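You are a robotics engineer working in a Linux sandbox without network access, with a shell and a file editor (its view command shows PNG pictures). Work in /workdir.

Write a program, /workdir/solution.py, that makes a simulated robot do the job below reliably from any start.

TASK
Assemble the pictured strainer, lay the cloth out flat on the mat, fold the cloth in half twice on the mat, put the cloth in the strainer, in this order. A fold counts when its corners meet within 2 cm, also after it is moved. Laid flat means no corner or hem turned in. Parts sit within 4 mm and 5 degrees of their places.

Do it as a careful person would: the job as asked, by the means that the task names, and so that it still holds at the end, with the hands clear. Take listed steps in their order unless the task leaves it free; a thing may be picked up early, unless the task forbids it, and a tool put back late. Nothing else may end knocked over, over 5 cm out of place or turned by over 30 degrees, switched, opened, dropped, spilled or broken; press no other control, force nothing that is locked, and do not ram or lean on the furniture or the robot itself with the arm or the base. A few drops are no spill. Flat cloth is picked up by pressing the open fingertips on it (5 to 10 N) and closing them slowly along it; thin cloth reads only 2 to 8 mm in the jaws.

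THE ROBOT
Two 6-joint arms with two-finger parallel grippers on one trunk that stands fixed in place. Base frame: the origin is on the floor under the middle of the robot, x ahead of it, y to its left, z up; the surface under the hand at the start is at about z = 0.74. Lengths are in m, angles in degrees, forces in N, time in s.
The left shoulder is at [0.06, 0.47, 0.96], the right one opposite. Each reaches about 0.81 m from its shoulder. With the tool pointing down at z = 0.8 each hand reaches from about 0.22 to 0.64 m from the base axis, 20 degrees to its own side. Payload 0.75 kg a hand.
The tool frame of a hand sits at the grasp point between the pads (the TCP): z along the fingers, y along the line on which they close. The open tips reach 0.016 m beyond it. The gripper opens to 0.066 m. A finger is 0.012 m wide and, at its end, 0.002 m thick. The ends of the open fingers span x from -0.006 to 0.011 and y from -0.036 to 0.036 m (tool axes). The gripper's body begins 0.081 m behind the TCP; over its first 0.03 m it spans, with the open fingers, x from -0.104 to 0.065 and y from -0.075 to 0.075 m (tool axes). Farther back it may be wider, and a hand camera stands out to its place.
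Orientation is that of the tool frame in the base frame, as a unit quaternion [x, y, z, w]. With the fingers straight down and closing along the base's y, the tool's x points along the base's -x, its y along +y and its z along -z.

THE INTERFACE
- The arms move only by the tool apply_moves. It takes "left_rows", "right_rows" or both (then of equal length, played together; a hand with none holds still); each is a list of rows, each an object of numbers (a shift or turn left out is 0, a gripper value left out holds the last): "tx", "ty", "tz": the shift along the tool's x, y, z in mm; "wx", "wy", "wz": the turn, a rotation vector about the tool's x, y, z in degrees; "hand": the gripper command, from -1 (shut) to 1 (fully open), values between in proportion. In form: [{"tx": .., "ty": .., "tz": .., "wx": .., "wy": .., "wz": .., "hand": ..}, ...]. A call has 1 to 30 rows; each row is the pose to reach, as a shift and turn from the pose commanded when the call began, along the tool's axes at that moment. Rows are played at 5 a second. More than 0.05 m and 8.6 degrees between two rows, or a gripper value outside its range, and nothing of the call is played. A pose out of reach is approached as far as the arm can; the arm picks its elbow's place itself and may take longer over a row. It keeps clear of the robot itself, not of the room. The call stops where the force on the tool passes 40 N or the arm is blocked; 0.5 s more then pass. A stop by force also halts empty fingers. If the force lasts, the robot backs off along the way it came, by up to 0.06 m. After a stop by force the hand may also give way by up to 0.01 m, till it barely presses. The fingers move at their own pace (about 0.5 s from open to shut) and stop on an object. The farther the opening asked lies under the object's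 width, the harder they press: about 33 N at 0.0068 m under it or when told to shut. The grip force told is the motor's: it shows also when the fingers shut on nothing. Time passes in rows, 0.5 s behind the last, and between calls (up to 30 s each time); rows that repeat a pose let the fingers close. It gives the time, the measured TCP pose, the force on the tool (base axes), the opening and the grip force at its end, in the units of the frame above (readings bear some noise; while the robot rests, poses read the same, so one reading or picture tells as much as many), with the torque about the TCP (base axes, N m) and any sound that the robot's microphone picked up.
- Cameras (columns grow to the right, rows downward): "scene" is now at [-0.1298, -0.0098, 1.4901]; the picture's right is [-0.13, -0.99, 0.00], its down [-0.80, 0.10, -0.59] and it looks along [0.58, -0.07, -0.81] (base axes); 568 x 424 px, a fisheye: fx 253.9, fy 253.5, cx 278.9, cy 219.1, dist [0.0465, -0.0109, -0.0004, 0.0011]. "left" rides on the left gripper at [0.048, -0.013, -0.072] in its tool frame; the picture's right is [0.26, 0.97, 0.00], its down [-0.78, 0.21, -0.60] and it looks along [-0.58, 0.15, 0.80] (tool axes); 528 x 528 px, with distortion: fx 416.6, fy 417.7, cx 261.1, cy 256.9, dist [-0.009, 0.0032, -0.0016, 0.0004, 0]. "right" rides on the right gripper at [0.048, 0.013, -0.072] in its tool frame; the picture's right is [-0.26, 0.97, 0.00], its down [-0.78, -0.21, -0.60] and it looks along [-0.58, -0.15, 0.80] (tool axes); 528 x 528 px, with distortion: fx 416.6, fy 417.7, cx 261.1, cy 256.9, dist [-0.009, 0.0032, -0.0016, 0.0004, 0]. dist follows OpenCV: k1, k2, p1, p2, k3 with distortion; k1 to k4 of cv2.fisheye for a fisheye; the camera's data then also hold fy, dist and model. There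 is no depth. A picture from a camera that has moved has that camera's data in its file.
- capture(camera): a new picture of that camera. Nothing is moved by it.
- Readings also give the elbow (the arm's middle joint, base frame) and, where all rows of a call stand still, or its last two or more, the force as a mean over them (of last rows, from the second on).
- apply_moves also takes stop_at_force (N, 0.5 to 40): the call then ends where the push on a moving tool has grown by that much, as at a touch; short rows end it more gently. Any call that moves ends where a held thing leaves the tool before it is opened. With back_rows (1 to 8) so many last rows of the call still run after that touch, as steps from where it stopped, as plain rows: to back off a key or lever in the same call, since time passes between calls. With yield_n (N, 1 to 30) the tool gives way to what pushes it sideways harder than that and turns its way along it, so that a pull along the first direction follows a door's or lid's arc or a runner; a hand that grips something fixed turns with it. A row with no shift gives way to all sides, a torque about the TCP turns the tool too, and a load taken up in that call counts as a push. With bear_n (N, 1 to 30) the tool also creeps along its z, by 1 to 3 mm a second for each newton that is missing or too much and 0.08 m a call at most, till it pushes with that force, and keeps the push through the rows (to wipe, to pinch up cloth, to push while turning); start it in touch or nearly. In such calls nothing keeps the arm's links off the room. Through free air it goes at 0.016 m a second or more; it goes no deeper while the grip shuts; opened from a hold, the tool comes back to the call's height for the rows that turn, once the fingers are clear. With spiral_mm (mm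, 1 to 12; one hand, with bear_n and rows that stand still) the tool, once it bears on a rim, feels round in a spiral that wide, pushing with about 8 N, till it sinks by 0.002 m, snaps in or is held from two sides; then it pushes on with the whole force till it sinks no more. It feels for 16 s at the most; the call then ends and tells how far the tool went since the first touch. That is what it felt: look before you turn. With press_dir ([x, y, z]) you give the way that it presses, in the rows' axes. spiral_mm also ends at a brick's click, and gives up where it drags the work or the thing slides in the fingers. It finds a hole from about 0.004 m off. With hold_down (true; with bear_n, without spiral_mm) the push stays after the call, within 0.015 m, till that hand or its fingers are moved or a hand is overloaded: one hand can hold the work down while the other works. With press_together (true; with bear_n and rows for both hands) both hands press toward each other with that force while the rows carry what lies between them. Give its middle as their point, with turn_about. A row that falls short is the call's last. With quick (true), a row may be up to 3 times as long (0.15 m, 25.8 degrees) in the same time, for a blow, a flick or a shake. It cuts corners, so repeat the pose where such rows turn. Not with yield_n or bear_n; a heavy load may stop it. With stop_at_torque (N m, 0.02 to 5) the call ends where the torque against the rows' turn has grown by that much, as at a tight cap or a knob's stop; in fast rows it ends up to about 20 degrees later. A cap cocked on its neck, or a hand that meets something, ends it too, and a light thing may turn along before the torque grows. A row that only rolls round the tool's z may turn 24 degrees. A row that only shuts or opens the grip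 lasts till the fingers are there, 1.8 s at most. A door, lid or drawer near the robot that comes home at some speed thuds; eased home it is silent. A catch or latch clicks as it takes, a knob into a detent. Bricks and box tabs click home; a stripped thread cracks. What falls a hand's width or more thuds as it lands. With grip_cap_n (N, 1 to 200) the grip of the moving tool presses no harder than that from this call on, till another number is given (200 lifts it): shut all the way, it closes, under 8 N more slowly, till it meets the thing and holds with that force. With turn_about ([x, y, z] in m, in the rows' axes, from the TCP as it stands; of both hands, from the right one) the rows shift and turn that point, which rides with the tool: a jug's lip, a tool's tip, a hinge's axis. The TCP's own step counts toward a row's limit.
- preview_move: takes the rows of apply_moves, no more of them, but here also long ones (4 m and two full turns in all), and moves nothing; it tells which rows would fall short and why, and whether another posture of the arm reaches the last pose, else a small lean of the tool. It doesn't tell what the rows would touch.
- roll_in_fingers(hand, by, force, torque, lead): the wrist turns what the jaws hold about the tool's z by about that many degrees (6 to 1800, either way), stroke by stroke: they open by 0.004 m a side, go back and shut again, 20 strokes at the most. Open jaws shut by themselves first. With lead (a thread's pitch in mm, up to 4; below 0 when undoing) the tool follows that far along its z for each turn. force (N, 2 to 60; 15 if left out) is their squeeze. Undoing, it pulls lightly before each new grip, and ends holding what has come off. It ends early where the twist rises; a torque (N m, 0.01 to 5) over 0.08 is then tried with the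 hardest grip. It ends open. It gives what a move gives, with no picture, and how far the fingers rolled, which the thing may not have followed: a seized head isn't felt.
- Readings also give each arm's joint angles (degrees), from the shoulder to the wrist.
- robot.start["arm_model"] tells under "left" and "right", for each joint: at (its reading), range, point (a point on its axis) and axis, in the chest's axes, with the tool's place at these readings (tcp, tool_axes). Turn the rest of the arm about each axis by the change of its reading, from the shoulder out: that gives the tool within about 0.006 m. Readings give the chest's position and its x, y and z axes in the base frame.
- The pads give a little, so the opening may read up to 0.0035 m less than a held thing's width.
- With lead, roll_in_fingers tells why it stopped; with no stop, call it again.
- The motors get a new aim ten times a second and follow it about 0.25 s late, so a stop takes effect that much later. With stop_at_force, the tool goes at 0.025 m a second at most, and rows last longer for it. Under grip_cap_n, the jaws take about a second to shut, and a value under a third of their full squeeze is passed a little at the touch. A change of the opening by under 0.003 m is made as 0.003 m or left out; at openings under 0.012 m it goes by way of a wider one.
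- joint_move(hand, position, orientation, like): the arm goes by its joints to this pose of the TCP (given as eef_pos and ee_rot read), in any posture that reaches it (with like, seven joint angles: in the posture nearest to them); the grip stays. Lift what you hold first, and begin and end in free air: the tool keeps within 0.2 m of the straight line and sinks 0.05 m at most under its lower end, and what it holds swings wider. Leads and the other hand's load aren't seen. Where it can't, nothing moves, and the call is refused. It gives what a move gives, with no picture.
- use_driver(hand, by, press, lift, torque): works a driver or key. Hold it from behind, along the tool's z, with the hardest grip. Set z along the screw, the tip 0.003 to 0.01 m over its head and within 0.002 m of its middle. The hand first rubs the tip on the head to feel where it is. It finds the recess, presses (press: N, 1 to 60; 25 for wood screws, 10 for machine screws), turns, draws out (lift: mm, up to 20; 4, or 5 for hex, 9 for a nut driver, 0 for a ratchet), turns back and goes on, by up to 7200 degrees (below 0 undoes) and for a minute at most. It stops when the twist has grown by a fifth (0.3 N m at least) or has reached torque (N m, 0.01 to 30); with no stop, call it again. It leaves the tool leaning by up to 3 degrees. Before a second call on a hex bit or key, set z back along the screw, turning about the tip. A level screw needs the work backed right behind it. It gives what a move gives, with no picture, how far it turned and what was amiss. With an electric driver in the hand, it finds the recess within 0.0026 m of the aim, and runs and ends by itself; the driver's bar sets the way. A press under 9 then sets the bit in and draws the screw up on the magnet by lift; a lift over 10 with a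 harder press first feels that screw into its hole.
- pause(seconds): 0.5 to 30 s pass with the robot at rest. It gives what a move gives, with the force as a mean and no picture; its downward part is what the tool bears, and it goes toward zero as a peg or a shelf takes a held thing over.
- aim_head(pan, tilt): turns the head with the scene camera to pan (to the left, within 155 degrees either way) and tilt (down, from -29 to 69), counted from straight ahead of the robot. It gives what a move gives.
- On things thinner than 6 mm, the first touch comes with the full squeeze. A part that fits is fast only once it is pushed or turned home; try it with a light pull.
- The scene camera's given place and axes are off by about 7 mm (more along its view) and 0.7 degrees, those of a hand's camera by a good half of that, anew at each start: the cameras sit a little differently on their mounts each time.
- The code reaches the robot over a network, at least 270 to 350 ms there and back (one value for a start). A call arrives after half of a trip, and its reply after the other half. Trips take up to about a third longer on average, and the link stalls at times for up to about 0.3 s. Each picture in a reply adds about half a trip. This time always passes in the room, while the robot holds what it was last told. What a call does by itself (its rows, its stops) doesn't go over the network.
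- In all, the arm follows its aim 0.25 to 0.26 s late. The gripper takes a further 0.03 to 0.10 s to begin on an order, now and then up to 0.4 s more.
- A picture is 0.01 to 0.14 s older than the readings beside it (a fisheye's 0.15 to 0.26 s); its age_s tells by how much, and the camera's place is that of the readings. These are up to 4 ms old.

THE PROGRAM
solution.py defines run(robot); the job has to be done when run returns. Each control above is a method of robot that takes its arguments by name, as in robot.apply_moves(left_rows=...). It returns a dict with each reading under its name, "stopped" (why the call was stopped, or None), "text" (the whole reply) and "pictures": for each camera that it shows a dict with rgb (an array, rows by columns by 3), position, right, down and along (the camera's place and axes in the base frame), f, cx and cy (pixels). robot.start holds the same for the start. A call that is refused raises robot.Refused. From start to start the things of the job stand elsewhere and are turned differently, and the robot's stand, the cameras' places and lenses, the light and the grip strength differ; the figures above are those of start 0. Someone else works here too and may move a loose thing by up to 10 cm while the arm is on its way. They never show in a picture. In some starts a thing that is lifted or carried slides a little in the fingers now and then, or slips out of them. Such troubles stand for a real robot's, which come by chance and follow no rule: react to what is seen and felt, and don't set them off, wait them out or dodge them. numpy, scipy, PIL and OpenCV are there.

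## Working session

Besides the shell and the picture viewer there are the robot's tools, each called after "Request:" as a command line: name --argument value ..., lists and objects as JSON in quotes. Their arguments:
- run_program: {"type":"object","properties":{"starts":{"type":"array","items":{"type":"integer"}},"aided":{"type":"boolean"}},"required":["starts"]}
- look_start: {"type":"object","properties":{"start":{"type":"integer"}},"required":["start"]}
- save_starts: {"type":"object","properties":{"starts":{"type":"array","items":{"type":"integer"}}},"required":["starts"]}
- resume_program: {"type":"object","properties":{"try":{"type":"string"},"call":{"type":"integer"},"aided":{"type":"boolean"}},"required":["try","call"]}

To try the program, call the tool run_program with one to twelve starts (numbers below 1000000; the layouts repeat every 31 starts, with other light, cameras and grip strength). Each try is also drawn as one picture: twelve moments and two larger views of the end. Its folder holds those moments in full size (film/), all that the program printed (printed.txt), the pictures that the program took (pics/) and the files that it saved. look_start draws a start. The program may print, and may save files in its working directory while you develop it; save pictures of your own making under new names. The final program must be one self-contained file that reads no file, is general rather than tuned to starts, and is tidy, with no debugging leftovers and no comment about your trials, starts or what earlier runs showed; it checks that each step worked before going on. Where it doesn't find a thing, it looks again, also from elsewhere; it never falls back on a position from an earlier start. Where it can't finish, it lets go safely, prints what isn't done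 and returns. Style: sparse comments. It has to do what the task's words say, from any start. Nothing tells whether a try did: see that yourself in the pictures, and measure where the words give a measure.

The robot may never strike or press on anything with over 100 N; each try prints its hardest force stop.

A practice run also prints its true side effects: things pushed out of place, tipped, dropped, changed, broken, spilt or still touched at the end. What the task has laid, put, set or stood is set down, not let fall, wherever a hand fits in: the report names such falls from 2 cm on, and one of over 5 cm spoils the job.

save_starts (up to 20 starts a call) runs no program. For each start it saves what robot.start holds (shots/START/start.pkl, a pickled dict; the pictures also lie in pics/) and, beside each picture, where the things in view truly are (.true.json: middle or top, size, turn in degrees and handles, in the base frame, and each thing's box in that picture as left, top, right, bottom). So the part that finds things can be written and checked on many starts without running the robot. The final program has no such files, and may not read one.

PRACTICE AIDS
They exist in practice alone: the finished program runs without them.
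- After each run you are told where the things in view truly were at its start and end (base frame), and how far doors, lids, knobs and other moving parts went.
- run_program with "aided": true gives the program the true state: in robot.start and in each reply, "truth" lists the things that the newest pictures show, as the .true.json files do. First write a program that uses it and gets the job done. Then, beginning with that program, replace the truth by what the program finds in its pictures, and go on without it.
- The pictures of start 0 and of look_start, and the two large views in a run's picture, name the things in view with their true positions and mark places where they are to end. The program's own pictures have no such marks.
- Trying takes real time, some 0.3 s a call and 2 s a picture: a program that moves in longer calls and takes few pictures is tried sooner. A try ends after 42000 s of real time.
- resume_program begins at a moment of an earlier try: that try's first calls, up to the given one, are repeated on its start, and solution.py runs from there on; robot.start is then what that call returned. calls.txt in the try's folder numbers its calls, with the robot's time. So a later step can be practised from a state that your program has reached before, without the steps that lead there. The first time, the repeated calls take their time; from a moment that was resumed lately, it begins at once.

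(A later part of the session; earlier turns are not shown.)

View /workdir/runs/071_start219/film.png

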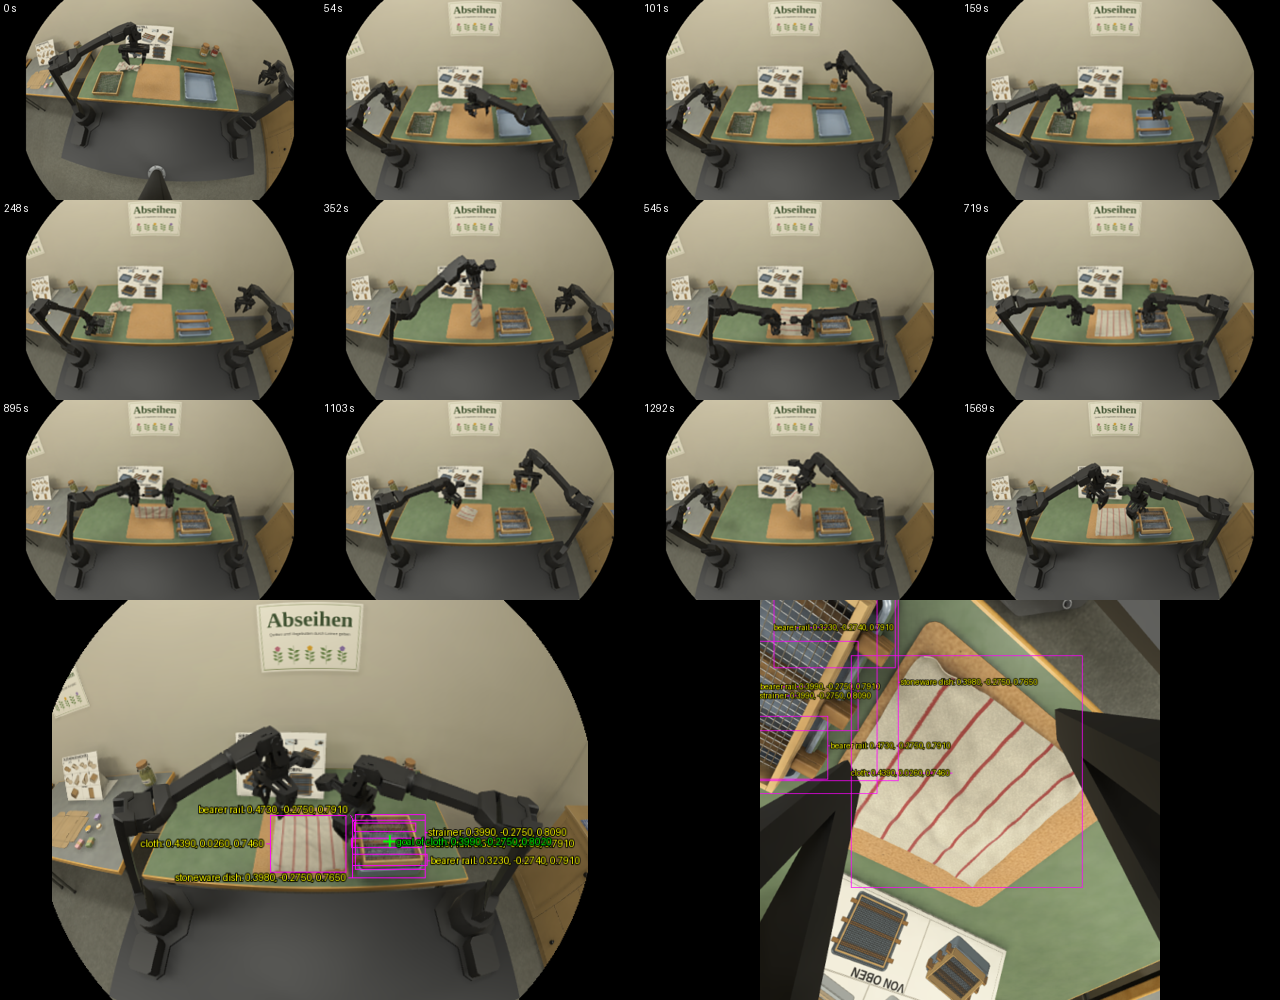

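```bash
cd /workdir && ls && wc -l src/* && cat src/85_dbg.py src/90_main.py
```

```text
QUEUE
an1.py
an10.py
an11.py
an12.py
an13.py
an14.py
an15.py
an16.py
an17.py
an18.py
an19.py
an2.py
an20.py
an21.py
an22.py
an23.py
an24.py
an25.py
an26.py
an27.py
an28.py
an29.py
an3.py
an30.py
an31.py
an32.py
an4.py
an40.py
an41.py
an42.py
an43.py
an44.py
an45.py
an46.py
an47.py
an48.py
an49.py
an5.py
an50.py
an51.py
an52.py
an53.py
an54.py
an55.py
an56.py
an57.py
an58.py
an59.py
an6.py
an60.py
an61.py
an62.py
an63.py
an64.py
an65.py
an66.py
an67.py
an68.py
an7.py
an70.py
an71.py
an72.py
an73.py
an74.py
an75.py
an76.py
an77.py
an78.py
an79.py
an8.py
an80.py
an81.py
an82.py
an83.py
an84.py
an85.py
an86.py
an87.py
an88.py
an89.py
an9.py
an90.py
an91.py
an92.py
an93.py
an94.py
an95.py
an96.py
an97.py
ba.py
bb.sh
build.py
calls.py
cv1.py
dd.sh
draw
dry.py
dry10.py
dry11.py
dry12.py
dry13.py
dry2.py
dry3.py
dry4.py
dry5.py
dry6.py
dry7.py
dry8.py
dry9.py
ds.py
ds2.py
ed.py
exp
fit1.py
fit2.py
fl.sh
geo.py
held
kin.py
lg.sh
lint.py
mkset.py
mont.py
passes.pkl
pics
pl.py
pp.py
pq.py
pv.py
replay.py
rr.sh
runs
set
shots
show_truth.py
snap.py
solution.py
sp.py
src
src_v008
src_v009
src_v018
src_v019
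src_v020
src_v022
src_v023
src_v024
src_v025
src_v026
src_v033
src_v034
src_v036
src_v037
src_v039
src_v041
src_v043
src_v053
src_v055
src_v056
src_v058
src_v059
src_v060
src_v061
src_v062
src_v065
src_v069
src_v070
start0
state
sumr.py
sv.py
t1.py
t10.py
t11.py
t12.py
t2.py
t3.py
t4.py
t5.py
t6.py
t7.py
t8.py
t9.py
t_rails.py
v
x_base.py
zc.py
   213 src/10_core.py
   143 src/15_shapes.py
   383 src/20_arm.py
   138 src/30_calibration.py
   187 src/40_parts.py
   466 src/50_assembly.py
   188 src/60_cloth_vision.py
   351 src/70_cloth.py
   290 src/75_spread.py
   470 src/78_fold.py
   264 src/85_dbg.py
    41 src/90_main.py
  3134 total

# ---- debugging (development builds only)
import pickle, time, os, traceback, gc, ctypes
LIBC = ctypes.CDLL(None); LIBC.mallopt(-3, 131072); LIBC.mallopt(-1, 131072); LIBC.mallopt(-8, 1)
DBG = dict(pics_on=True, zed=None, hems=0, limit=1500, again=900, ease=0, calls=[], notes=[], t=0.0, truth={}, n=0, pics=0, file=None, draw=os.environ.get('DRAW'))
P = {}
VARIANTS = {}
np.set_printoptions(suppress=True, precision=4, linewidth=200)


def dbg(*a):
    if DBG['file'] is None:
        DBG['file'] = open(os.environ.get('DBGLOG', 'dbg.txt'), 'w')
    print(f"[{DBG['n']} {DBG['t']:.0f}s p{DBG['pics']}]", *[np.round(x, 4) if isinstance(x, (float, np.ndarray)) else x for x in a], file=DBG['file'], flush=True)


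def note(tag, **k):
    DBG['notes'].append((tag, DBG['n'], k))


def dbg_view(view):
    view.index = DBG['pics']
    note('view', index=view.index, T=view.T, arm=view.arm.name if view.arm else None, cloth=DBG['truth'].get('cloth'))


def dbg_play(rig, paths, forces, last):
    if rig.stopped:
        dbg('STOPPED', rig.stopped)
    for arm in paths:
        if last:
            note('play', arm=arm.name, goal=arm.goal, q=arm.q, aim=arm.aim, way=arm.way, bias=arm.bias, n=len(paths[arm]), force=(forces or {}).get(arm), T=arm.tool(), G=arm.tool(arm.goal), width=arm.width)


def dbg_fit(pairs, T, seen, agree):
    if DBG['draw']:
        ims = {}
        for (shape, view), e in zip(pairs, seen):
            k = 3 if view.fisheye else 1.5
            if view not in ims:
                ims[view] = cv2.resize(np.ascontiguousarray(view.raw[..., ::-1]), None, fx=k, fy=k, interpolation=cv2.INTER_CUBIC)
            for pts, col in ((shape.outline(view, T)[1], (255, 0, 0)), (e[1], (0, 0, 255))):
                for u in pts:
                    cv2.circle(ims[view], tuple(int(x) for x in np.clip(((u + .5) * k - .5) * 8, -9999, 99999)), 9, col, -1, cv2.LINE_AA, 3)
        DBG['fits'] = DBG.get('fits', 0) + 1
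        for view, im in ims.items():
            cv2.putText(im, f'{agree:.2f}', (5, 40), 0, 0.8, (0, 255, 255), 2)
            cv2.imwrite(f"{DBG['draw']}/fit_{DBG['fits']:03d}_{view.index:03d}.png", im)


def mm(d):
    return np.round(np.asarray(d) * ([1000] * 3 + [57.3] * 3)[:np.shape(d)[-1]], 1)


def dbg_image(name, im):
    if DBG['draw']:
        cv2.imwrite(f"{DBG['draw']}/{name}_{DBG['pics']:03d}.png", im)


def truth(name):
    return DBG['truth'].get(name)


class Recorder:
    def __init__(s, robot):
        s.robot, s.start, s.Refused = robot, robot.start, robot.Refused
        s.keep(robot.start)

    def keep(s, r):
        DBG['t'] = r.get('time_s', DBG['t'])
        names = {t['name'] for t in r.get('truth') or []}
        for n in names:
            DBG['truth'][n] = [t for t in r['truth'] if t['name'] == n]

    def __getattr__(s, name):
        def call(**k):
            try:
                r = getattr(s.robot, name)(**k)
            except s.Refused as e:
                DBG['calls'].append((name, k, str(e))); dbg('REFUSED', name, e)
                raise
            if name == 'capture':
                gc.collect(); LIBC.malloc_trim(0)
            DBG['n'] += 1; DBG["pics"] += len(r.get("pictures", {})); s.keep(r)
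            DBG['calls'].append((name, k, {a: (b if a != 'pictures' else {c: {x: y for x, y in p.items() if x != 'rgb'} for c, p in b.items()}) for a, b in r.items()}))
            if 'sound' in r['text'] or 'heard' in r['text']:
                dbg('SOUND', [l for l in r['text'].split('\n') if 'sound' in l or 'heard' in l])
            return r
        return call


def recorded(fn):
    def run(robot):
        t0 = time.process_time()
        if not robot.start['time_s']:
            P.update(VARIANTS.get(which(robot), {})); dbg('VARIANT', P)
        try:
            fn(Recorder(robot))
        except Overtime:
            dbg('OVERTIME')
        except BaseException:
            dbg(traceback.format_exc())
            raise
        finally:
            dbg('cpu', time.process_time() - t0)
            if not os.environ.get('DBGLOG'):
                pickle.dump((robot.start, DBG['calls'], DBG['notes']), open('log.pkl', 'wb'))
    return run



def last_force(arm):
    return [c for c in DBG['calls'] if not isinstance(c[2], str)][-1][2].get(arm.name + '_ft_force')


def dbg_sight(s):
    note('sight', views=[v.index for v in s.views], centre=s.plan.points[s.plan.shape[0] // 2, s.plan.shape[1] // 2], cloth=DBG['truth'].get('cloth'))
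    if DBG['draw']:
        ims = []
        for v in s.views:
            rgb, seen = s.plan.map(v, v.rgb)
            im = np.ascontiguousarray(np.uint8(np.clip(rgb * seen[..., None], 0, 255))[..., ::-1])
            c = np.round(s.plan.cell(s.outline)).astype(int)
            im[c[:, 0], c[:, 1]] = (255, 0, 0)
            ims.append(im[::-1, ::-1])
        cv2.imwrite(f"{DBG['draw']}/sight_{DBG['pics']:03d}.png", np.hstack(ims))


SIGS = {0: (.275, .09, 1.066), 1: (.363, .208, 1.044), 2: (.418, .251, .985), 3: (.281, .069, 1.068), 4: (.328, .13, .984), 5: (.343, .087, 1.006), 6: (.333, .12, 1.039), 7: (.328, .132, 1.026), 8: (.275, .091, 1.062), 9: (.324, .144, 1.061), 10: (.336, .111, 1.033), 11: (.355, .221, 1.027), 12: (.374, .239, .985), 13: (.322, .146, 1.0), 14: (.321, .15, 1.04), 15: (.261, .126, 1.073)}


def which(robot):
    return min(SIGS, key=lambda s: norm(np.array(SIGS[s]) - robot.start['left_eef_pos']))


def true_corners(mat):
    c = np.array(truth('cloth')[0]['own_corners'])
    return apply(mat, c - truth('mat')[0]['top'])


def show(tag, mat):
    c = true_corners(mat)
    dbg(tag, 'open', truth('cloth')[0]['lies_open'], 'top', truth('cloth')[0]['top_z'], np.round((c - [0, mat[1, 3], MAT_TOP]) * 1000).astype(int).tolist(),
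        'sides', np.round(norm(c - np.roll(c, -1, 0)) * 1000).astype(int))
    return c


def restore(robot):
    import zlib, base64
    states = pickle.loads(zlib.decompress(base64.b64decode(STATES)))
    st = states[min(states, key=lambda k: abs(k - robot.start['time_s']))] if robot.start['time_s'] else states[-1 - which(robot)]
    rig = Rig.__new__(Rig)
    rig.robot, rig.stopped, rig.holding = robot, None, []
    rig.left, rig.right = rig.arms = Arm.__new__(Arm), Arm.__new__(Arm)
    rig.scene_error, rig.scene_balance = st['scene']
    for arm, name in zip(rig.arms, ('left', 'right')):
        arm.lens = (np.array([417., 417.]), np.array([261., 257.]))
        arm.__dict__.update(st['arms'][name])
    rig.rest(0.5)
    for arm in rig.arms:
        arm.goal, arm.lost = arm.q, True
    DBG['truth'] = {**st['truth'], **DBG['truth']}
    dbg('restored', st['start'])
    note('cal', mat=st['mat'], cams={a.name: (a.balance, a.fingers) for a in rig.arms} | {'scene': (rig.scene_balance, None)}, true_mat=np.array(truth('mat')[0]['top']))
    return rig, st['mat'], st['sieve']



def dbg_cloth(tag, work, pairs=None):
    if not truth('cloth'):
        return
    c = true_corners(work.mat)
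    DBG['corners'] = c
    if pairs is None:
        return show(tag, work.mat)
    dbg(tag, 'open', truth('cloth')[0]['lies_open'], 'gaps', [(mm(c[a] - c[b]).round().astype(int).tolist(), int(round((c[a, 2] - MAT_TOP) * 1000))) for a, b in pairs],
        'most', int(1000 * norm(c[:, None] - c[None]).max()), mm(c - [0, work.mat[1, 3], MAT_TOP]).round().astype(int).tolist())


def dbg_ids(work, p, count=1):
    return np.argsort(norm(true_corners(work.mat)[:, :2] - p[:2]))[:count].tolist() if truth('cloth') else [0] * count


def dbg_off(work, p):
    return int(1000 * norm(true_corners(work.mat)[:, :2] - p[:2]).min()) if truth('cloth') else -1


def dbg_widths(work):
    return [round(arm.width * 1000, 1) for arm in work.rig.arms]


class Overtime(Exception):
    pass


def dbg_time():
    if DBG['t'] > DBG['limit'] or os.path.exists('/workdir/STOP'):
        raise Overtime


def dbg_pairs(work, crease, closing):
    """Each corner on one side of the crease with the corner nearest to its mirror image."""
    if not truth('cloth'):
        return []
    c, n = true_corners(work.mat), toward(closing)
    side = (c - crease) @ n
    order = np.argsort(side)
    mirror = c - 2 * side[:, None] * n
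    a, b = order[:2]; p, q = order[2:]
    return [(a, p), (b, q)] if norm(mirror[a] - c[p]) + norm(mirror[b] - c[q]) < norm(mirror[a] - c[q]) + norm(mirror[b] - c[p]) else [(a, q), (b, p)]


def dbg_flat(work):
    c = true_corners(work.mat)
    return truth('cloth')[0]['lies_open'] >= 0.94 and norm(c - np.roll(c, -1, 0)).min() > 0.244 and np.ptp(norm(c - np.roll(c, -1, 0))) < 0.025


def dbg_mark(work, quad):
    if truth('cloth'):
        nl, nr, fr, fl = [dbg_ids(work, p)[0] for p in quad]
        DBG['zed'] = (nl, fl), (nr, fr)
        dbg_cloth('marked', work)


def dbg_layers(tag, work):
    """Held pair, free pair (top minus bottom), held minus free, heights from the bottom layer up."""
    if not truth('cloth') or not DBG['zed']:
        return dbg('Z', tag, dbg_widths(work))
    c = true_corners(work.mat)
    (hb, ht), (fb, ft) = DBG['zed']
    i = lambda v: np.round(np.asarray(v) * 1000).astype(int).tolist()
    held, free = (c[hb] + c[ht]) / 2, (c[fb] + c[ft]) / 2
    dbg('Z', tag, 'held', i(c[ht] - c[hb]), 'free', i(c[ft] - c[fb]), 'h-f', i(held - free), 'h', i(held[:2] - [work.middle[0] - MAT_HALF, work.middle[1]]),
        'z', i(c[[fb, ft, ht, hb], 2] - MAT_TOP), 'most', int(1000 * norm(c[:, None] - c[None]).max()), dbg_widths(work))


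def dbg_trouble(step):
    def run(*a):
        try:
            return step(*a)
        except Overtime:
            raise
        except Exception as e:
            dbg('TROUBLE', repr(e), [f.name for f in traceback.extract_tb(e.__traceback__)][1:])
            raise
    return run


def dbg_lower_tip(arm):
    return round(1000 * (apply(arm.tool(), [[0, y * (arm.width / 2 + 0.002), TIP] for y in (1, -1)])[:, 2].min() - TABLE), 1)


def dbg_keep(rig, mat, sieve):
    dbg('ASSEMBLED')
    if not os.environ.get('DBGLOG'):
        pickle.dump((DBG['t'], dict(start=which(rig.robot), scene=(rig.scene_error, rig.scene_balance), arms={a.name: dict(a.__dict__) for a in rig.arms},
                                    mat=mat, sieve=sieve, truth=DBG['truth'])), open('state.pkl', 'wb'))
    note('cal', mat=mat, cams={a.name: (a.balance, a.fingers) for a in rig.arms} | {'scene': (rig.scene_balance, None)}, true_mat=truth('mat') and np.array(truth('mat')[0]['top']))


def dbg_bite(work, arm):
    """The corners near the fingertips, in the tool's axes from the tips."""
    if truth('cloth'):
        c = apply(inverse(arm.tool()), true_corners(work.mat)) - [0, 0, TIP]
        dbg('bite', arm.name, np.round(c[norm(c) < 0.06] * 1000).astype(int).tolist())


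# ---------------------------------------------------------------- the job

STEPS = ['assemble the strainer', 'lay the cloth flat', 'fold the cloth twice', 'put the cloth in the strainer']


def do_laundry(work, done):
    """A cloth that does not come out neatly is laid flat again; each time the limits are eased a little."""
    work.last_seen = work.find()
    for ease in (0, 0.001, 0.003, 0.006, 0.02):
        del done[1:]
        ease = max(ease, DBG['ease'])  # DBG
        sight = work.spread(work.last_seen, work.loose)
        dbg_cloth('FLAT', work)  # DBG
        done.append(STEPS[1])
        work.attempt(work.find_strainer)
        sight = work.fold_twice(sight, ease)
        if sight and is_folded(sight, 2, ease):
            done.append(STEPS[2])
            work.attempt(work.find_strainer)
            if work.stow(sight, ease) and work.lies_in_sieve(ease):
                dbg('FINISHED')  # DBG
                return done.append(STEPS[3])
        dbg('AGAIN', ease); DBG.update(limit=DBG['again'])  # DBG
    raise Failed('the cloth did not come out neatly')


def run(robot):
    rig, done = Rig(robot), []
    try:
        mat = calibrate(rig)
        sieve = assemble(rig, mat)
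        done.append(STEPS[0])
        dbg_keep(rig, mat, sieve)  # DBG
        do_laundry(Laundry(rig, mat, sieve), done)
    except rig.troubles as trouble:
        dbg('FAILED', traceback.format_exc())  # DBG
        print(f'Stopped because {trouble}. Not done: {", ".join(STEPS[len(done):])}.')
    with contextlib.suppress(*rig.troubles):
        rig.park()
```

```bash
cd /workdir && cat src/78_fold.py
```

```text
# ---------------------------------------------------------------- folding and stowing the cloth

HALF_SIDE, PLEAT = 0.138, 0.015
# A pinch takes only the top layer, so layers are clamped from the side: how far along and in from their corner, and what the jaws then read.
INSET, BITE = 0.03, 0.024
TWO_LAYERS, FOUR_LAYERS = 0.002, 0.0033
# The lower fingertip's way at the mat's edge: how far inward, how high above the table, and the opening.
SETTING = [(-0.03, 0.15, 0.046), (-0.003, 0.012, 0.046), (0, 0, 0.046)]
SHUTTING = [(0.004 * s, 0.006 + 0.009 * s, 0.046 * (1 - s)) for s in (0, 0.3, 0.6, 0.8, 1)]
# Where the other hand may bear on the cloth to push it there: how far along and in from the clamp.
PUSHES = np.array([(0.026, 0.08), (0.024, 0.092), (0.022, 0.105), (0.022, 0.115), (0.01, 0.115)])
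Push = collections.namedtuple('Push', 'origin shift swing offsets')
# The hands' routes, and the edges of the lower half that each hand's camera expects: a point, the way out across it, and a weight.
Turnover = collections.namedtuple('Turnover', 'routes edges')
OPEN_FINGERS = Shape([[(-12, -48, -30), (12, 48, 16)]], None, spacing=15)
# Lean, pitch and skew of a hand that reaches in from its side.
ATTITUDES = np.array(list(itertools.product(range(10, 61, 5), range(-20, 41, 5), range(-45, 46, 5))), float)
# In the sieve the opened fingers leave by way of the corners, so that none is left drooping.
LEAVING = np.array([(0.001, 0.001, 0.002), (-0.037, -0.007, -0.002), (-0.042, -0.024, 0.018), (-0.042, -0.024, 0.11)])
ARC = np.array([0.08, 0.19, 0.32, 0.46, 0.6, 0.74, 0.87, 0.975, 1])


def landing(end, way, length, drag):
    """A way for the fingertips that lays hanging cloth down so that it trails behind them."""
    s = np.linspace(0, 1, 8)[:, None]
    path = end - way * (length + drag) * (1 - s) + UP * (length - 0.004) * (1 - 0.25 * s - 0.75 * s ** 2.5)
    return [path[0] + UP * 0.03, *path]


def arc(first, last):
    return first + (last - first) * ARC[:, None] + np.sin(np.pi * ARC)[:, None] * UP * 0.105


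def sideways(arm, point, roll, lean, pitch, skew):
    """The pose of a hand that reaches in from its side, with the fingers above each other, rolled over away from the robot."""
    R = spin(-arm.side * skew) @ tool_down(0, lean, -90 * arm.side) @ turn(-UP * arm.side * np.radians(roll)) @ turn([0, np.radians(pitch), 0])
    return pose(point - R[:, 2] * TIP, R)


def finger_at(arm, tip, width, lean, skew):
    """The sideways pose in which the lower fingertip is at tip."""
    T = sideways(arm, tip, 0, lean, 0, skew)
    return shifted(T, T[:3, 1] * np.sign(T[2, 1]) * (width / 2 + 0.002))


def open_hand_gap(T, other):
    ends = apply(other.tool(), [[0, y * (other.width / 2 + 0.003), TIP] for y in (1, -1)])
    return min(hand_gap(T, other.tool()), OPEN_FINGERS.distance(T, ends))


def edge_offset(view, point, way, limit):
    """How far beyond the point on the mat, going that way, the cloth ends; at most limit either way. What the fingers hide does not count."""
    offsets = np.arange(-limit, limit, 0.0005)
    pixels = view.project(at(point, MAT_TOP + 0.003) + np.outer(offsets, way))
    evidence = view.sample((paleness(view) - 0.2) * ~view.dark, pixels)
    return offsets[np.argmax(np.cumsum(evidence) - 100 * np.abs(offsets))]


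def is_folded(sight, times, ease):
    """Whether the footprint is that of the cloth folded once or twice with its edges together, give or take ease."""
    if not sight.found:
        return False
    _, sides, stray = sight.rectangle(0.5)
    dbg('folded?', times, sight.area, np.round(sides * 1000), stray)  # DBG
    short, long = np.sort(sides).reshape(2, 2)
    if times == 1:
        return np.abs(short - 0.1385).max() < 0.0095 + ease and np.abs(long - 0.277).max() < 0.016 + ease and stray < 0.0155 + ease
    return np.abs(sides - 0.1405).max() < 0.015 + ease and stray < 0.019 + ease


def inner_edge(light, plain):
    """Which cells lie behind the innermost of the faint, straight steps that run nearly along the rows."""
    rise = np.gradient(blur(light, 0.6), axis=0) * plain
    rise = np.minimum(rise - plain * blur(rise, 3) / (blur(plain, 3) + 1e-3), 0.02)
    (rows, columns), slopes = np.indices(light.shape), np.linspace(-0.4, 0.4, 41)
    sheared = [map_coordinates(rise, [rows + slope * (columns - 60), columns], order=1) for slope in slopes]
    scores = uniform_filter1d(sheared, 50)[:, :110, 60:110].max(2)
    best = scores.max(0)
    peaks = np.flatnonzero((best > 0.0055 + 1.2 * np.median(best[60:])) & (best == maximum_filter1d(best, 9)))
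    dbg('steps', np.median(best[60:]), [(int(i) // 2 - 15, int(best[i] * 1000)) for i in peaks])  # DBG
    return rows >= (peaks[-1] + slopes[scores[:, peaks[-1]].argmax()] * (columns - 60) if len(peaks) else 0)


def corner_spread(view, quad):
    """How far apart a close view shows the layers' corners to be, at the quad's near right corner."""
    step, cells = 0.0005, np.stack(np.indices((170, 170)), -1)
    pixels = view.project(quad[1] + UP * 0.004 + (cells - 30) * step @ unit(quad[[0, 2]] - quad[1]))
    cloth = cv2.morphologyEx(np.uint8(view.sample(paleness(view) * bright(view), pixels) > 0.5), cv2.MORPH_OPEN, np.ones((7, 7)))
    plain, light = cv2.erode(cloth * (view.sample(stripes(view), pixels) < 0.05), disc(4)), view.sample(view.light, pixels)
    top = cloth * inner_edge(light, plain) * inner_edge(light.T, plain.T).T
    if not top.any():
        return SIDE
    marks = np.array([min(np.argwhere(mask), key=toward(way)[:2].dot) for mask, way in ((top, 45), (cloth, 25), (cloth, 45), (cloth, 65))])
    return norm(marks[:, None] - marks[None]).max() * step


class Laundry(Spreading):
    def __init__(self, rig, mat, sieve):
        super().__init__(rig, mat, sieve)
        # The strip's open near corner lies by the mat's left edge, and its far end in both arms' reach.
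        self.strip_heading = -9 - 140 * self.middle[1]
        self.strip_place = self.middle + [-0.008, MAT_HALF - 0.012 - (spin(self.strip_heading) @ [INSET - HALF_SIDE, HALF_SIDE / 2, 0])[1], 0]
        self.packet_place = self.middle + [-0.085, MAT_HALF - 0.085, 0]
        # Where the free corners of the folded cloth were left.
        self.loose = None
        self.last_seen = None

    def see(self, place, radius):
        self.last_seen = self.find(place, radius)
        dbg_layers('seen', self)  # DBG
        return self.last_seen

    def find_strainer(self):
        rig, known = self.rig, self.sieve
        for lean in (-18, 0):
            views = rig.look_at(rig.right, known[:3, 3] + UP * 0.036, 0, lean, 0.38, -0.2)
            seen = find_sieve(views, known[:3, 3], known[2, 3]) if views else None
            if seen is not None:
                dbg('strainer', mm(difference(seen, known)))  # DBG
                self.note_strainer(pose(seen[:3, 3], spin(wrap(heading(seen[:, 0]) - heading(known[:, 0]), 90)) @ known[:3, :3]))
                return True
        return False

    # ------------------------------------------------------------ sliding and clamping

    def sliding_route(self, arm, spot, place, swing, yaw):
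        """Cost and poses that draw the open fingertips from the spot to the place, turning them by swing."""
        poses, cost, lean, joints = [], 0, 0, None
        for share in np.linspace(0, 1, 3 + int(abs(swing) / 25)):
            for lean in sorted(range(-48, 49, 4), key=lambda a: abs(a) + 0.5 * abs(a - lean)):
                T = standing(at(spot + (place - spot) * share ** (1 + abs(swing) / 90), MAT_TOP + 0.004), tool_down(yaw + swing * share, lean), 0)
                q = arm.reach(T, margin=3)
                if (q is not None and (joints is None or np.abs(q - joints).max() < 1) and self.crowding(T) < 0.5
                        and all(open_hand_gap(T, other) > 0.008 for other in self.rig.holding)):
                    break
            else:
                return np.inf, arm, None
            poses, cost, joints = poses + [T], cost + abs(lean), q
        return cost, arm, poses

    def slide(self, origin, shift, swing, offsets=np.zeros((1, 3))):
        """Shift the folded cloth and turn it about the origin, with a free hand at the first of the offsets that it reaches."""
        for offset in offsets:
            options = (self.sliding_route(arm, origin + offset, origin + shift + spin(swing) @ offset, swing, yaw)
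                       for arm in self.rig.arms if arm not in self.rig.holding for yaw in range(0, 360, 20))
            for cost, arm, poses in sorted(options, key=lambda option: option[0]):
                if poses and self.way_up({arm: poses[0]}) and self.way_up({arm: poses[-1]}):
                    dbg('slide', arm.name, cost, offset, shift, swing, np.round(poses[-1][:3, 0], 1))  # DBG
                    return self.drag({arm: poses}, FULL_OPEN)
        return False

    def scoop_route(self, quad, inset, overlap, radius=np.inf):
        """Poses that set the left hand's lower finger on the table beside the mat, inset from the cloth's near left corner, and shut the hand.

        Also returns the hand's skew, and the slide that makes the cloth overlap the finger, on a curve of that radius.
        """
        arm, out, along = self.rig.left, self.mat[:3, 1], unit(quad[3] - quad[0])
        rim, inward, wanted = quad[0] + along * inset, spin(-90) @ along, np.degrees(0.028 / radius) - heading(along)
        for lean, skew in sorted(itertools.product((55, 50, 45), range(0, 36, 5)), key=lambda a: abs(a[1] - wanted) - 3 * a[0]):
            gap = (MAT_HALF + 0.003 + 0.007 * np.sin(np.radians(skew)) - (rim - self.middle) @ out) / (-inward @ out)
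            poses = [finger_at(arm, at(rim + inward * (depth - gap), TABLE + z), width, lean, skew) for depth, z, width in SETTING + SHUTTING]
            if all(arm.reach(T, margin=2) is not None and self.crowding(T) < 0.9 for T in poses):
                dbg('scoop', lean, skew, wanted, gap, tips(poses[-1]), np.degrees(arm.reach(poses[-1], margin=2)).round())  # DBG
                length = gap + overlap
                return poses, skew, Push(rim, -inward * length, -np.degrees(length / radius), PUSHES @ [along, inward])
        raise Failed('the hand does not reach the mat\'s edge')

    def squeeze(self, route, marks):
        arm = self.rig.left
        path = self.rig.lines({arm: route}, 0.05)[arm]
        return self.rig.play({arm: path}, {arm: np.interp(np.linspace(0, len(marks) - 1, len(path)), range(len(marks)), [mark[2] for mark in marks])})

    def back_out(self, route):
        rig = self.rig
        rig.holding = [arm for arm in rig.holding if arm is rig.right]
        self.squeeze(route[-2:len(SETTING) - 1:-1], SHUTTING[-2::-1])
        rig.move(rig.left, shifted(route[len(SETTING)], [0, 0.045, 0.004]), step=0.012)

    def scoop(self, route, push, least):
        """The right hand slides the cloth off the mat's edge onto the left one's lower finger. That hand shuts, and keeps what reads as all layers.

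        Returns its picture from before it shut, or None.
        """
        rig, left = self.rig, self.rig.left
        rig.go({left: route[0]}, SETTING[0][2])
        rig.move(left, route[1], step=0.02)
        rig.settle([left], 0.001, 0.7, 3)
        rig.holding = [left]
        done = rig.move(left, route[2], step=0.004) and rig.move(left, route[2], force=-3 * UP)
        dbg('set', mm(difference(left.tool(), route[2])), dbg_lower_tip(left))  # DBG
        done = done and self.slide(*push)
        dbg_layers('pushed', self)  # DBG
        view = rig.look(left)
        done = done and self.squeeze(route[len(SETTING):], SHUTTING) and left.width > least
        dbg_layers('clamped', self); dbg_bite(self, left)  # DBG
        return view if done else self.back_out(route)

    def rolling_route(self, arm, start, points, rolls, leans, skews):
        """Sideways poses through the points, as near to the wanted attitudes as the arm and the strainer allow, or None."""
        poses, attitude, joints = [], np.array([leans[0], 0, skews[0]]), arm.reach(start, margin=-3)
        for point, roll, lean, skew in zip(points, rolls, leans, skews):
            costs = np.abs(ATTITUDES - [lean, 0, skew]).sum(1) + ((ATTITUDES - attitude) ** 2).sum(1) / 25
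            for attitude in ATTITUDES[np.argsort(costs)[:700]]:
                T = sideways(arm, point, roll, *attitude)
                q = arm.reach(T, margin=2) if self.crowding(T) < 0.7 else None
                if q is not None and q[4] > 0.3 and (joints is None or np.abs(q - joints).max() < 1.3):
                    break
            else:
                dbg('no side pose', arm.name, point, roll)  # DBG
                return None
            dbg('side', arm.name, point, int(roll), attitude, np.degrees(q).round()) if os.environ.get('LEGS') else None  # DBG
            poses, joints = poses + [T], q
        return poses

    def unclamp(self, arm, route):
        """Open a little on the way to the first pose, draw the fingers out to the second, and rise through the rest."""
        rig = self.rig
        dbg_layers('laid', self)  # DBG
        rig.holding = []
        path = rig.lines({arm: route[:1]}, 0.003)[arm]
        rig.play({arm: path}, {arm: np.linspace(0, 0.016, len(path) + 1)[1:]})
        dbg_layers('opened', self)  # DBG
        rig.move(arm, route[1], step=0.008)
        rig.move(arm, *route[2:], step=0.018)
        dbg_layers('released', self)  # DBG

    # ------------------------------------------------------------ first fold

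    def fold_once(self, sight, strip):
        """Lift the cloth by a pleat in each hand, so that both halves hang, and lay it down with the fold toward the robot."""
        rig, quad = self.rig, sight.rectangle()[0]
        # The lower half gets a little more, which it loses when its corner is clamped.
        ends = [near + unit(far - near) * (min(norm(far - near) / 2, HALF_SIDE) + more) for near, far, more in zip(quad[:2], quad[:1:-1], (0.003, 0.001))]
        along, middle = unit(ends[0] - ends[1]), np.mean(ends, 0)
        pinches = {arm: Pinch(end - along * arm.side * 0.025, heading(along) + 90, 0.04) for arm, end in zip(rig.arms, ends)}
        path = landing(strip - AWAY * (SIDE / 4 - PLEAT) + UP * 0.009, -AWAY, HALF_SIDE - PLEAT, 0.025)
        path = [middle + UP * 0.04, *np.linspace(at(middle, path[0][2]), path[0], 4), *path[1:]]
        swings = np.clip((np.arange(len(path)) - 1) / 3, 0, 1) * wrap(90 - heading(along))
        routes = {arm: [p + spin(s) @ (pinch.spot - middle) for p, s in zip(path, swings)] for arm, pinch in pinches.items()}
        turns = dict.fromkeys(pinches, swings)
        poses = self.choose(pinches, routes, turns)[1]
        if not poses:
            raise Failed('the hands do not reach across the cloth')
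        dbg_mark(self, quad)  # DBG
        if not (self.pinch(pinches, poses) and self.carry(part(routes, 0, 2), step=0.018) and self.carry(part(routes, 2, 5), part(turns, 2, 5), 0.018)):
            return False
        rig.rest(0.8)
        dbg_layers('lifted', self)  # DBG
        return self.lay(part(routes, 5), -AWAY, SWEEP)

    # ------------------------------------------------------------ second fold

    def strip_errors(self, quad):
        """How far the strip must be shifted and turned to lie in its place, with the fold to the right."""
        lengthwise = max(quad[0] + quad[3] - quad[1] - quad[2], quad[2] + quad[3] - quad[0] - quad[1], key=norm)
        return at(self.strip_place - quad.mean(0), 0), (self.strip_heading - heading(lengthwise) + 45) % 180 - 45

    def turn_strip(self, sight):
        quad = sight.quad()
        middle, (shift, swing) = quad.mean(0), self.strip_errors(quad)
        shares = np.linspace(0, 1, int(abs(swing) / 15) + 3)
        dbg('turn strip', mm(shift), swing)  # DBG
        for length in np.copysign(0.075, swing - 25) * np.array([1, -1]):
            offset = spin(self.strip_heading - swing) @ [length, -0.025, 0]
            with contextlib.suppress(Failed):
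                return self.draw({self.rig.left: middle - offset, self.rig.right: middle + offset}, middle + np.outer(shares, shift), swing * shares)
        return self.slide(middle, shift, swing)

    def corner_route(self, start, skew, end, along):
        """Poses that roll the corner in the left hand over along the strip and lay it down at the end, and then take the hand away."""
        last, s = at(end, MAT_TOP + 0.016), np.minimum(ARC / ARC[-2], 1)
        away = [last + spin(90) @ along * out + UP * z for out, z in ((-0.003, 0.005), (0.026, 0.006), (0.032, 0.03), (0.032, 0.07), (0.032, 0.11))]
        leans, skews = [60] * 6 + [55, 50, 50, 50, 50, 45, 40, 35], skew - 2 * (skew + heading(along)) * np.r_[s, [1] * 5]
        # Just before the end, the hand turns its camera toward the far hem.
        skews[len(ARC) - 3:len(ARC) - 1] -= [10, 20]
        for roll in (180, 165, 150):
            rolls = roll * np.r_[s + 0.08 * np.sin(2 * np.pi * s), 1, 1, 0.9, 0.8, 0.7]
            route = self.rolling_route(self.rig.left, start, [*arc(tips(start), last), *away], rolls, leans, skews)
            if route:
                dbg('turnover', roll, int(skews[-1]), -90 - int(heading(route[-6][:3, 2])), int(norm(upright(route[-6])[0])), last)  # DBG
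                return route
        raise Failed('the hands do not reach across the cloth')

    def pinch_fold(self, view, expected, skew, more):
        """While the left hand holds its corner, the right one pinches the hem by the fold, and so much more. Returns a Turnover or None."""
        (left, right), sight = self.rig.arms, self.look(expected.mean(0), 0.17)
        if not sight.found:
            return None
        quad, held = sight.fitted(expected), left.tool(left.goal)
        clamp, along = tips(held), unit(quad[2] + quad[3] - quad[0] - quad[1])
        out = spin(90) @ along
        hem, width = INSET + edge_offset(view, clamp - along * INSET - out * 0.005, -along, 0.009), (clamp - quad[1]) @ out
        travel, spot = along * (2 * HALF_SIDE - 2 * hem), clamp + along * (0.025 - hem) + out * (0.016 - width)
        dbg('pulled', mm(quad - [0, self.middle[1], 0])[:, :2].tolist(), mm(quad[1] - expected[1])[:2], mm([along, out] @ (clamp - quad[1])), heading(expected[3] - expected[0]), heading(along)); dbg_cloth('pulled', self)  # DBG
        dbg('hem', hem, 'width', width)  # DBG
        if abs(width - 0.116) > 0.014:
            return None
        end = clamp + travel
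        route = self.corner_route(held, skew, end, along)
        pinches = {right: Pinch(spot + along * more / 2, heading(along), 0.04 + more, 0.017, slack=15)}
        points = arc(at(pinches[right].spot, MAT_TOP + 0.013), at(spot + travel - along * (0.006 + more) + out * 0.004, MAT_TOP + 0.014))
        poses = self.choose(pinches, {right: points})[1]
        taken = poses and self.pinch(pinches, poses, tries=1) and right.width > FIRM
        planned = taken and self.plan({right: right.tool(right.goal)}, {right: points})[1]
        if not planned:
            return self.release(keep=[left]) if poses else None
        dbg_layers('both', self)  # DBG
        edges = {left: [(end + along * hem - out * 0.015, along, 1), (end + along * 0.015 + out * 0.02, out, 0.5)],
                 right: [(end + along * 0.01 - out * (width + 0.001), -out, 0.5)]}
        return Turnover({left: route} | planned, edges)

    def turn_over(self, routes, edges):
        """Stop just short of the end, where each hand's camera finds an edge of the lower half, and come down on that."""
        rig, (left, right), last = self.rig, self.rig.arms, len(ARC) - 1
        if not (rig.follow(part(routes, 0, last), 0.014) and left.width > EMPTY):
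            return False
        views = {arm: rig.look(arm) for arm in edges}
        shift = sum(way * weight * edge_offset(views[arm], point, way, 0.015) for arm in edges for point, way, weight in edges[arm])
        dbg('aim', mm([edge_offset(views[arm], point, way, 0.015) for arm in edges for point, way, weight in edges[arm]])); dbg_layers('hover', self)  # DBG
        # Taut cloth leaves the lower half alone, but it must be slack when it is let go.
        wanted, span = tips(left.tool(left.goal)) - tips(right.tool(right.goal)), tips(left.tool()) - tips(right.tool())
        slack = unit(at(span, 0)) * np.clip(norm(wanted) - norm(span) + 0.001, 0.006, 0.015)
        dbg('slack', norm(slack))  # DBG
        routes = {arm: [shifted(T, shift + slack * (arm is right)) for T in route[last:]] for arm, route in routes.items()}
        if not rig.follow(part(routes, 0, 1), 0.01):
            return False
        rig.settle(rig.arms, 0.002, 1, 1)
        dbg_layers('over', self)  # DBG
        rig.play({right: [right.goal] * 3}, {right: [0.01, 0.02, 0.03]})
        T = routes[right][0]
        rig.move(right, standing(at(tips(T), MAT_TOP + 0.005), T[:3, :3], 0.03), step=0.004, force=-3 * UP)
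        self.unclamp(left, routes[left][1:])
        self.withdraw([right])
        return True

    def fold_again(self, sight, least):
        """Clamp the strip's open near corner, pinch the other near corner, and lay both on the far ones."""
        quad, turnover = sight.quad(), None
        clamp, skew, push = self.scoop_route(quad, INSET, 0.013, 0.2)
        view = self.scoop(clamp, push, least)
        if not view:
            return False
        expected = push.origin + push.shift + (quad - push.origin) @ spin(push.swing).T
        with contextlib.suppress(Failed):
            for more in (0, 0.006, 0.012):
                turnover = turnover or self.pinch_fold(view, expected, skew, more)
        return self.turn_over(*turnover) if turnover else self.back_out(clamp)

    def pat(self, sight, corner):
        quad = sight.quad()
        outward = unit(quad[corner] - quad.mean(0))
        return self.smooth_singly(Pinch(quad[corner] - outward * 0.018, heading(outward), 0, slack=90, press=5), 0.013)

    def fold_twice(self, sight, ease):
        """Returns the sight of the folded cloth, or None if it has to be laid flat again."""
        strip = self.place - AWAY * 0.03
        done = self.attempt(self.fold_once, sight, strip)
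        sight = self.see(strip, 0.17 if done else 0.19)
        self.loose, tolerance = sight.quad()[3] if done else None, 0.8
        for rounds in range(7):
            if not is_folded(sight, 1, max(ease, 0.003) if rounds else ease):
                break
            shift, swing = self.strip_errors(sight.quad())
            dbg('strip errors', mm(shift), swing)  # DBG
            if max(abs(shift[0]) / 0.015, abs(shift[1] - 0.002 * swing) / 0.009, abs(swing) / 5) < tolerance:
                done, tolerance = self.attempt(self.fold_again, sight, TWO_LAYERS - ease / 20), 0.6
                sight = self.see(sight.middle + toward(self.strip_heading) * 0.068 + [0, 0.02, 0], 0.12) if done else self.see(sight.middle, 0.17)
            else:
                self.attempt(self.turn_strip, sight)
                sight, tolerance = self.see(self.strip_place, 0.17), tolerance + 0.2
            self.loose = sight.quad()[3]
        if sight.area > 0.36:
            return None
        for corner in (2, 3):
            self.attempt(self.pat, sight, corner)
        return self.see(sight.middle, 0.12)

    # ------------------------------------------------------------ stowing

    def ways_into_sieve(self, start, skew, inset):
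        """The left hand's route that hangs the cloth up with its free corners to the right, and the right hand's that takes it there into the sieve."""
        (left, right), first, aloft = self.rig.arms, tips(start), np.array([0.43, 0.04, 1.0])
        s = np.linspace(0, 1, 7)[1:]
        up = self.rolling_route(left, start, first + (aloft - first) * np.c_[s ** 2, s ** 2, s], 90 * s ** 2, 55 - 35 * s, skew * (1 - s))
        if not up:
            raise Failed('the hand does not get the cloth up')
        taken = sideways(right, apply(up[-1], [inset - BITE, 0, TIP + 0.015]), 90, 55, 0, 0)
        slant = wrap(heading(self.sieve[:, 0]), 90)
        way = toward(slant - 135)
        path = landing(self.sieve[:3, 3] + way * 0.052 + UP * (MESH_HEIGHT + 0.018), way, 0.157, 0.02)
        points = [*np.linspace(tips(taken), path[0] + UP * 0.02, 5)[1:], *path[1:]]
        points += list(path[-1] + LEAVING @ spin(slant).T)
        s = np.clip(np.arange(1, len(points) + 1) / 4, 0, 1)
        # In this attitude the cloth bends across its diagonal, which does not shift the layers on each other.
        down = self.rolling_route(right, taken, points, 90 - 50 * s, 55 - 10 * s, slant * s)
        if not down:
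            raise Failed('the hand does not reach into the strainer')
        dbg('leans', [int(norm(upright(T)[0])) for T in up + down], int(heading(down[-5][:3, 2])), hand_gap(up[-1], taken))  # DBG
        return up, [taken, *down]

    def hand_over(self, taken, least):
        rig, (left, right) = self.rig, self.rig.arms
        rig.go({right: backed(taken, 0.06)})
        rig.settle(rig.arms, 0.002, 1, 2)
        dbg_layers('offered', self); dbg_bite(self, left)  # DBG
        if not (rig.move(right, taken, step=0.012) and rig.grip([right], 0) and right.width > least):
            dbg_layers('missed', self)  # DBG
            rig.grip([right], FULL_OPEN)
            rig.move(right, backed(taken, 0.06))
            rig.park(right)
            return False
        dbg_layers('clamped', self); dbg_bite(self, right)  # DBG
        rig.holding = [right]
        rig.grip([left], 0.03)
        rig.move(left, shifted(left.tool(left.goal), [0, 0.04, 0.04]), step=0.015)
        rig.park(left)
        return True

    def lift_into_sieve(self, sight, least):
        """Clamp the cloth by its stack of free corners, pass it to the right hand, and lay it into the sieve."""
        rig, inset = self.rig, 0.046
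        clamp, skew, push = self.scoop_route(sight.quad(), inset, 0.016)
        up, down = self.ways_into_sieve(clamp[-1], skew, inset)
        if not self.scoop(clamp, push, least):
            return False
        rig.park(rig.right)
        if not (rig.move(rig.left, *up, step=0.018) and self.hand_over(down[0], least) and rig.move(rig.right, *down[1:5], step=0.018)):
            return False
        rig.rest(0.8)
        dbg_layers('hung', self)  # DBG
        if not (self.has_cloth() and rig.move(rig.right, *down[5:-4], step=0.016) and self.has_cloth()):
            return False
        self.unclamp(rig.right, down[-4:])
        return True

    def stow(self, sight, ease):
        """Bring the folded cloth to the mat's left edge, free corners first, and lift it into the sieve. True if it was let go there."""
        tolerance = 0.8
        for rounds in range(8):
            quad = sight.quad()
            middle, self.loose = quad.mean(0), min(quad, key=lambda p: norm(p - self.loose))
            if not is_folded(sight, 2, max(ease, 0.003) if rounds else ease):
                return False
            shift, swing = at(self.packet_place - middle, 0), wrap(135 - heading(self.loose - middle))
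            dbg('packet errors', mm(shift), swing)  # DBG
            if max(norm(shift) / 0.013, abs(swing) / 7) < tolerance:
                if self.attempt(self.lift_into_sieve, sight, FOUR_LAYERS - ease / 20):
                    return True
                tolerance = 0.6
            elif self.attempt(self.slide, middle, shift, swing):
                self.loose, middle, tolerance = self.packet_place + spin(swing) @ (self.loose - middle), self.packet_place, tolerance + 0.2
            sight = self.see(middle, 0.12)
        return False

    def lies_in_sieve(self, ease):
        """Pat the free corners down, and see that the cloth is inside the walls with these corners together."""
        sight = self.see(self.sieve[:3, 3], 0.12)
        is_folded(sight, 2, 0)  # DBG
        if square_distance(self.sieve, sight.outline).max() < 0.108:
            self.attempt(self.pat, sight, 1)
            sight = self.see(self.sieve[:3, 3], 0.12)
        quad = sight.quad()
        self.loose = quad[1]
        if square_distance(self.sieve, sight.outline).max() > 0.108 or not 0.19 < sight.area < 0.34:
            return False
        views = self.rig.look_at(self.rig.right, self.loose + [0.015, 0.015, 0.004], 15, 0, 0.16, -0.2)
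        dbg('in sieve', square_distance(self.sieve, sight.outline).max(), sight.area, is_folded(sight, 2, 0), [corner_spread(view, quad) for view in views])  # DBG
        return all(corner_spread(view, quad) < 0.0192 + ease for view in views)
```

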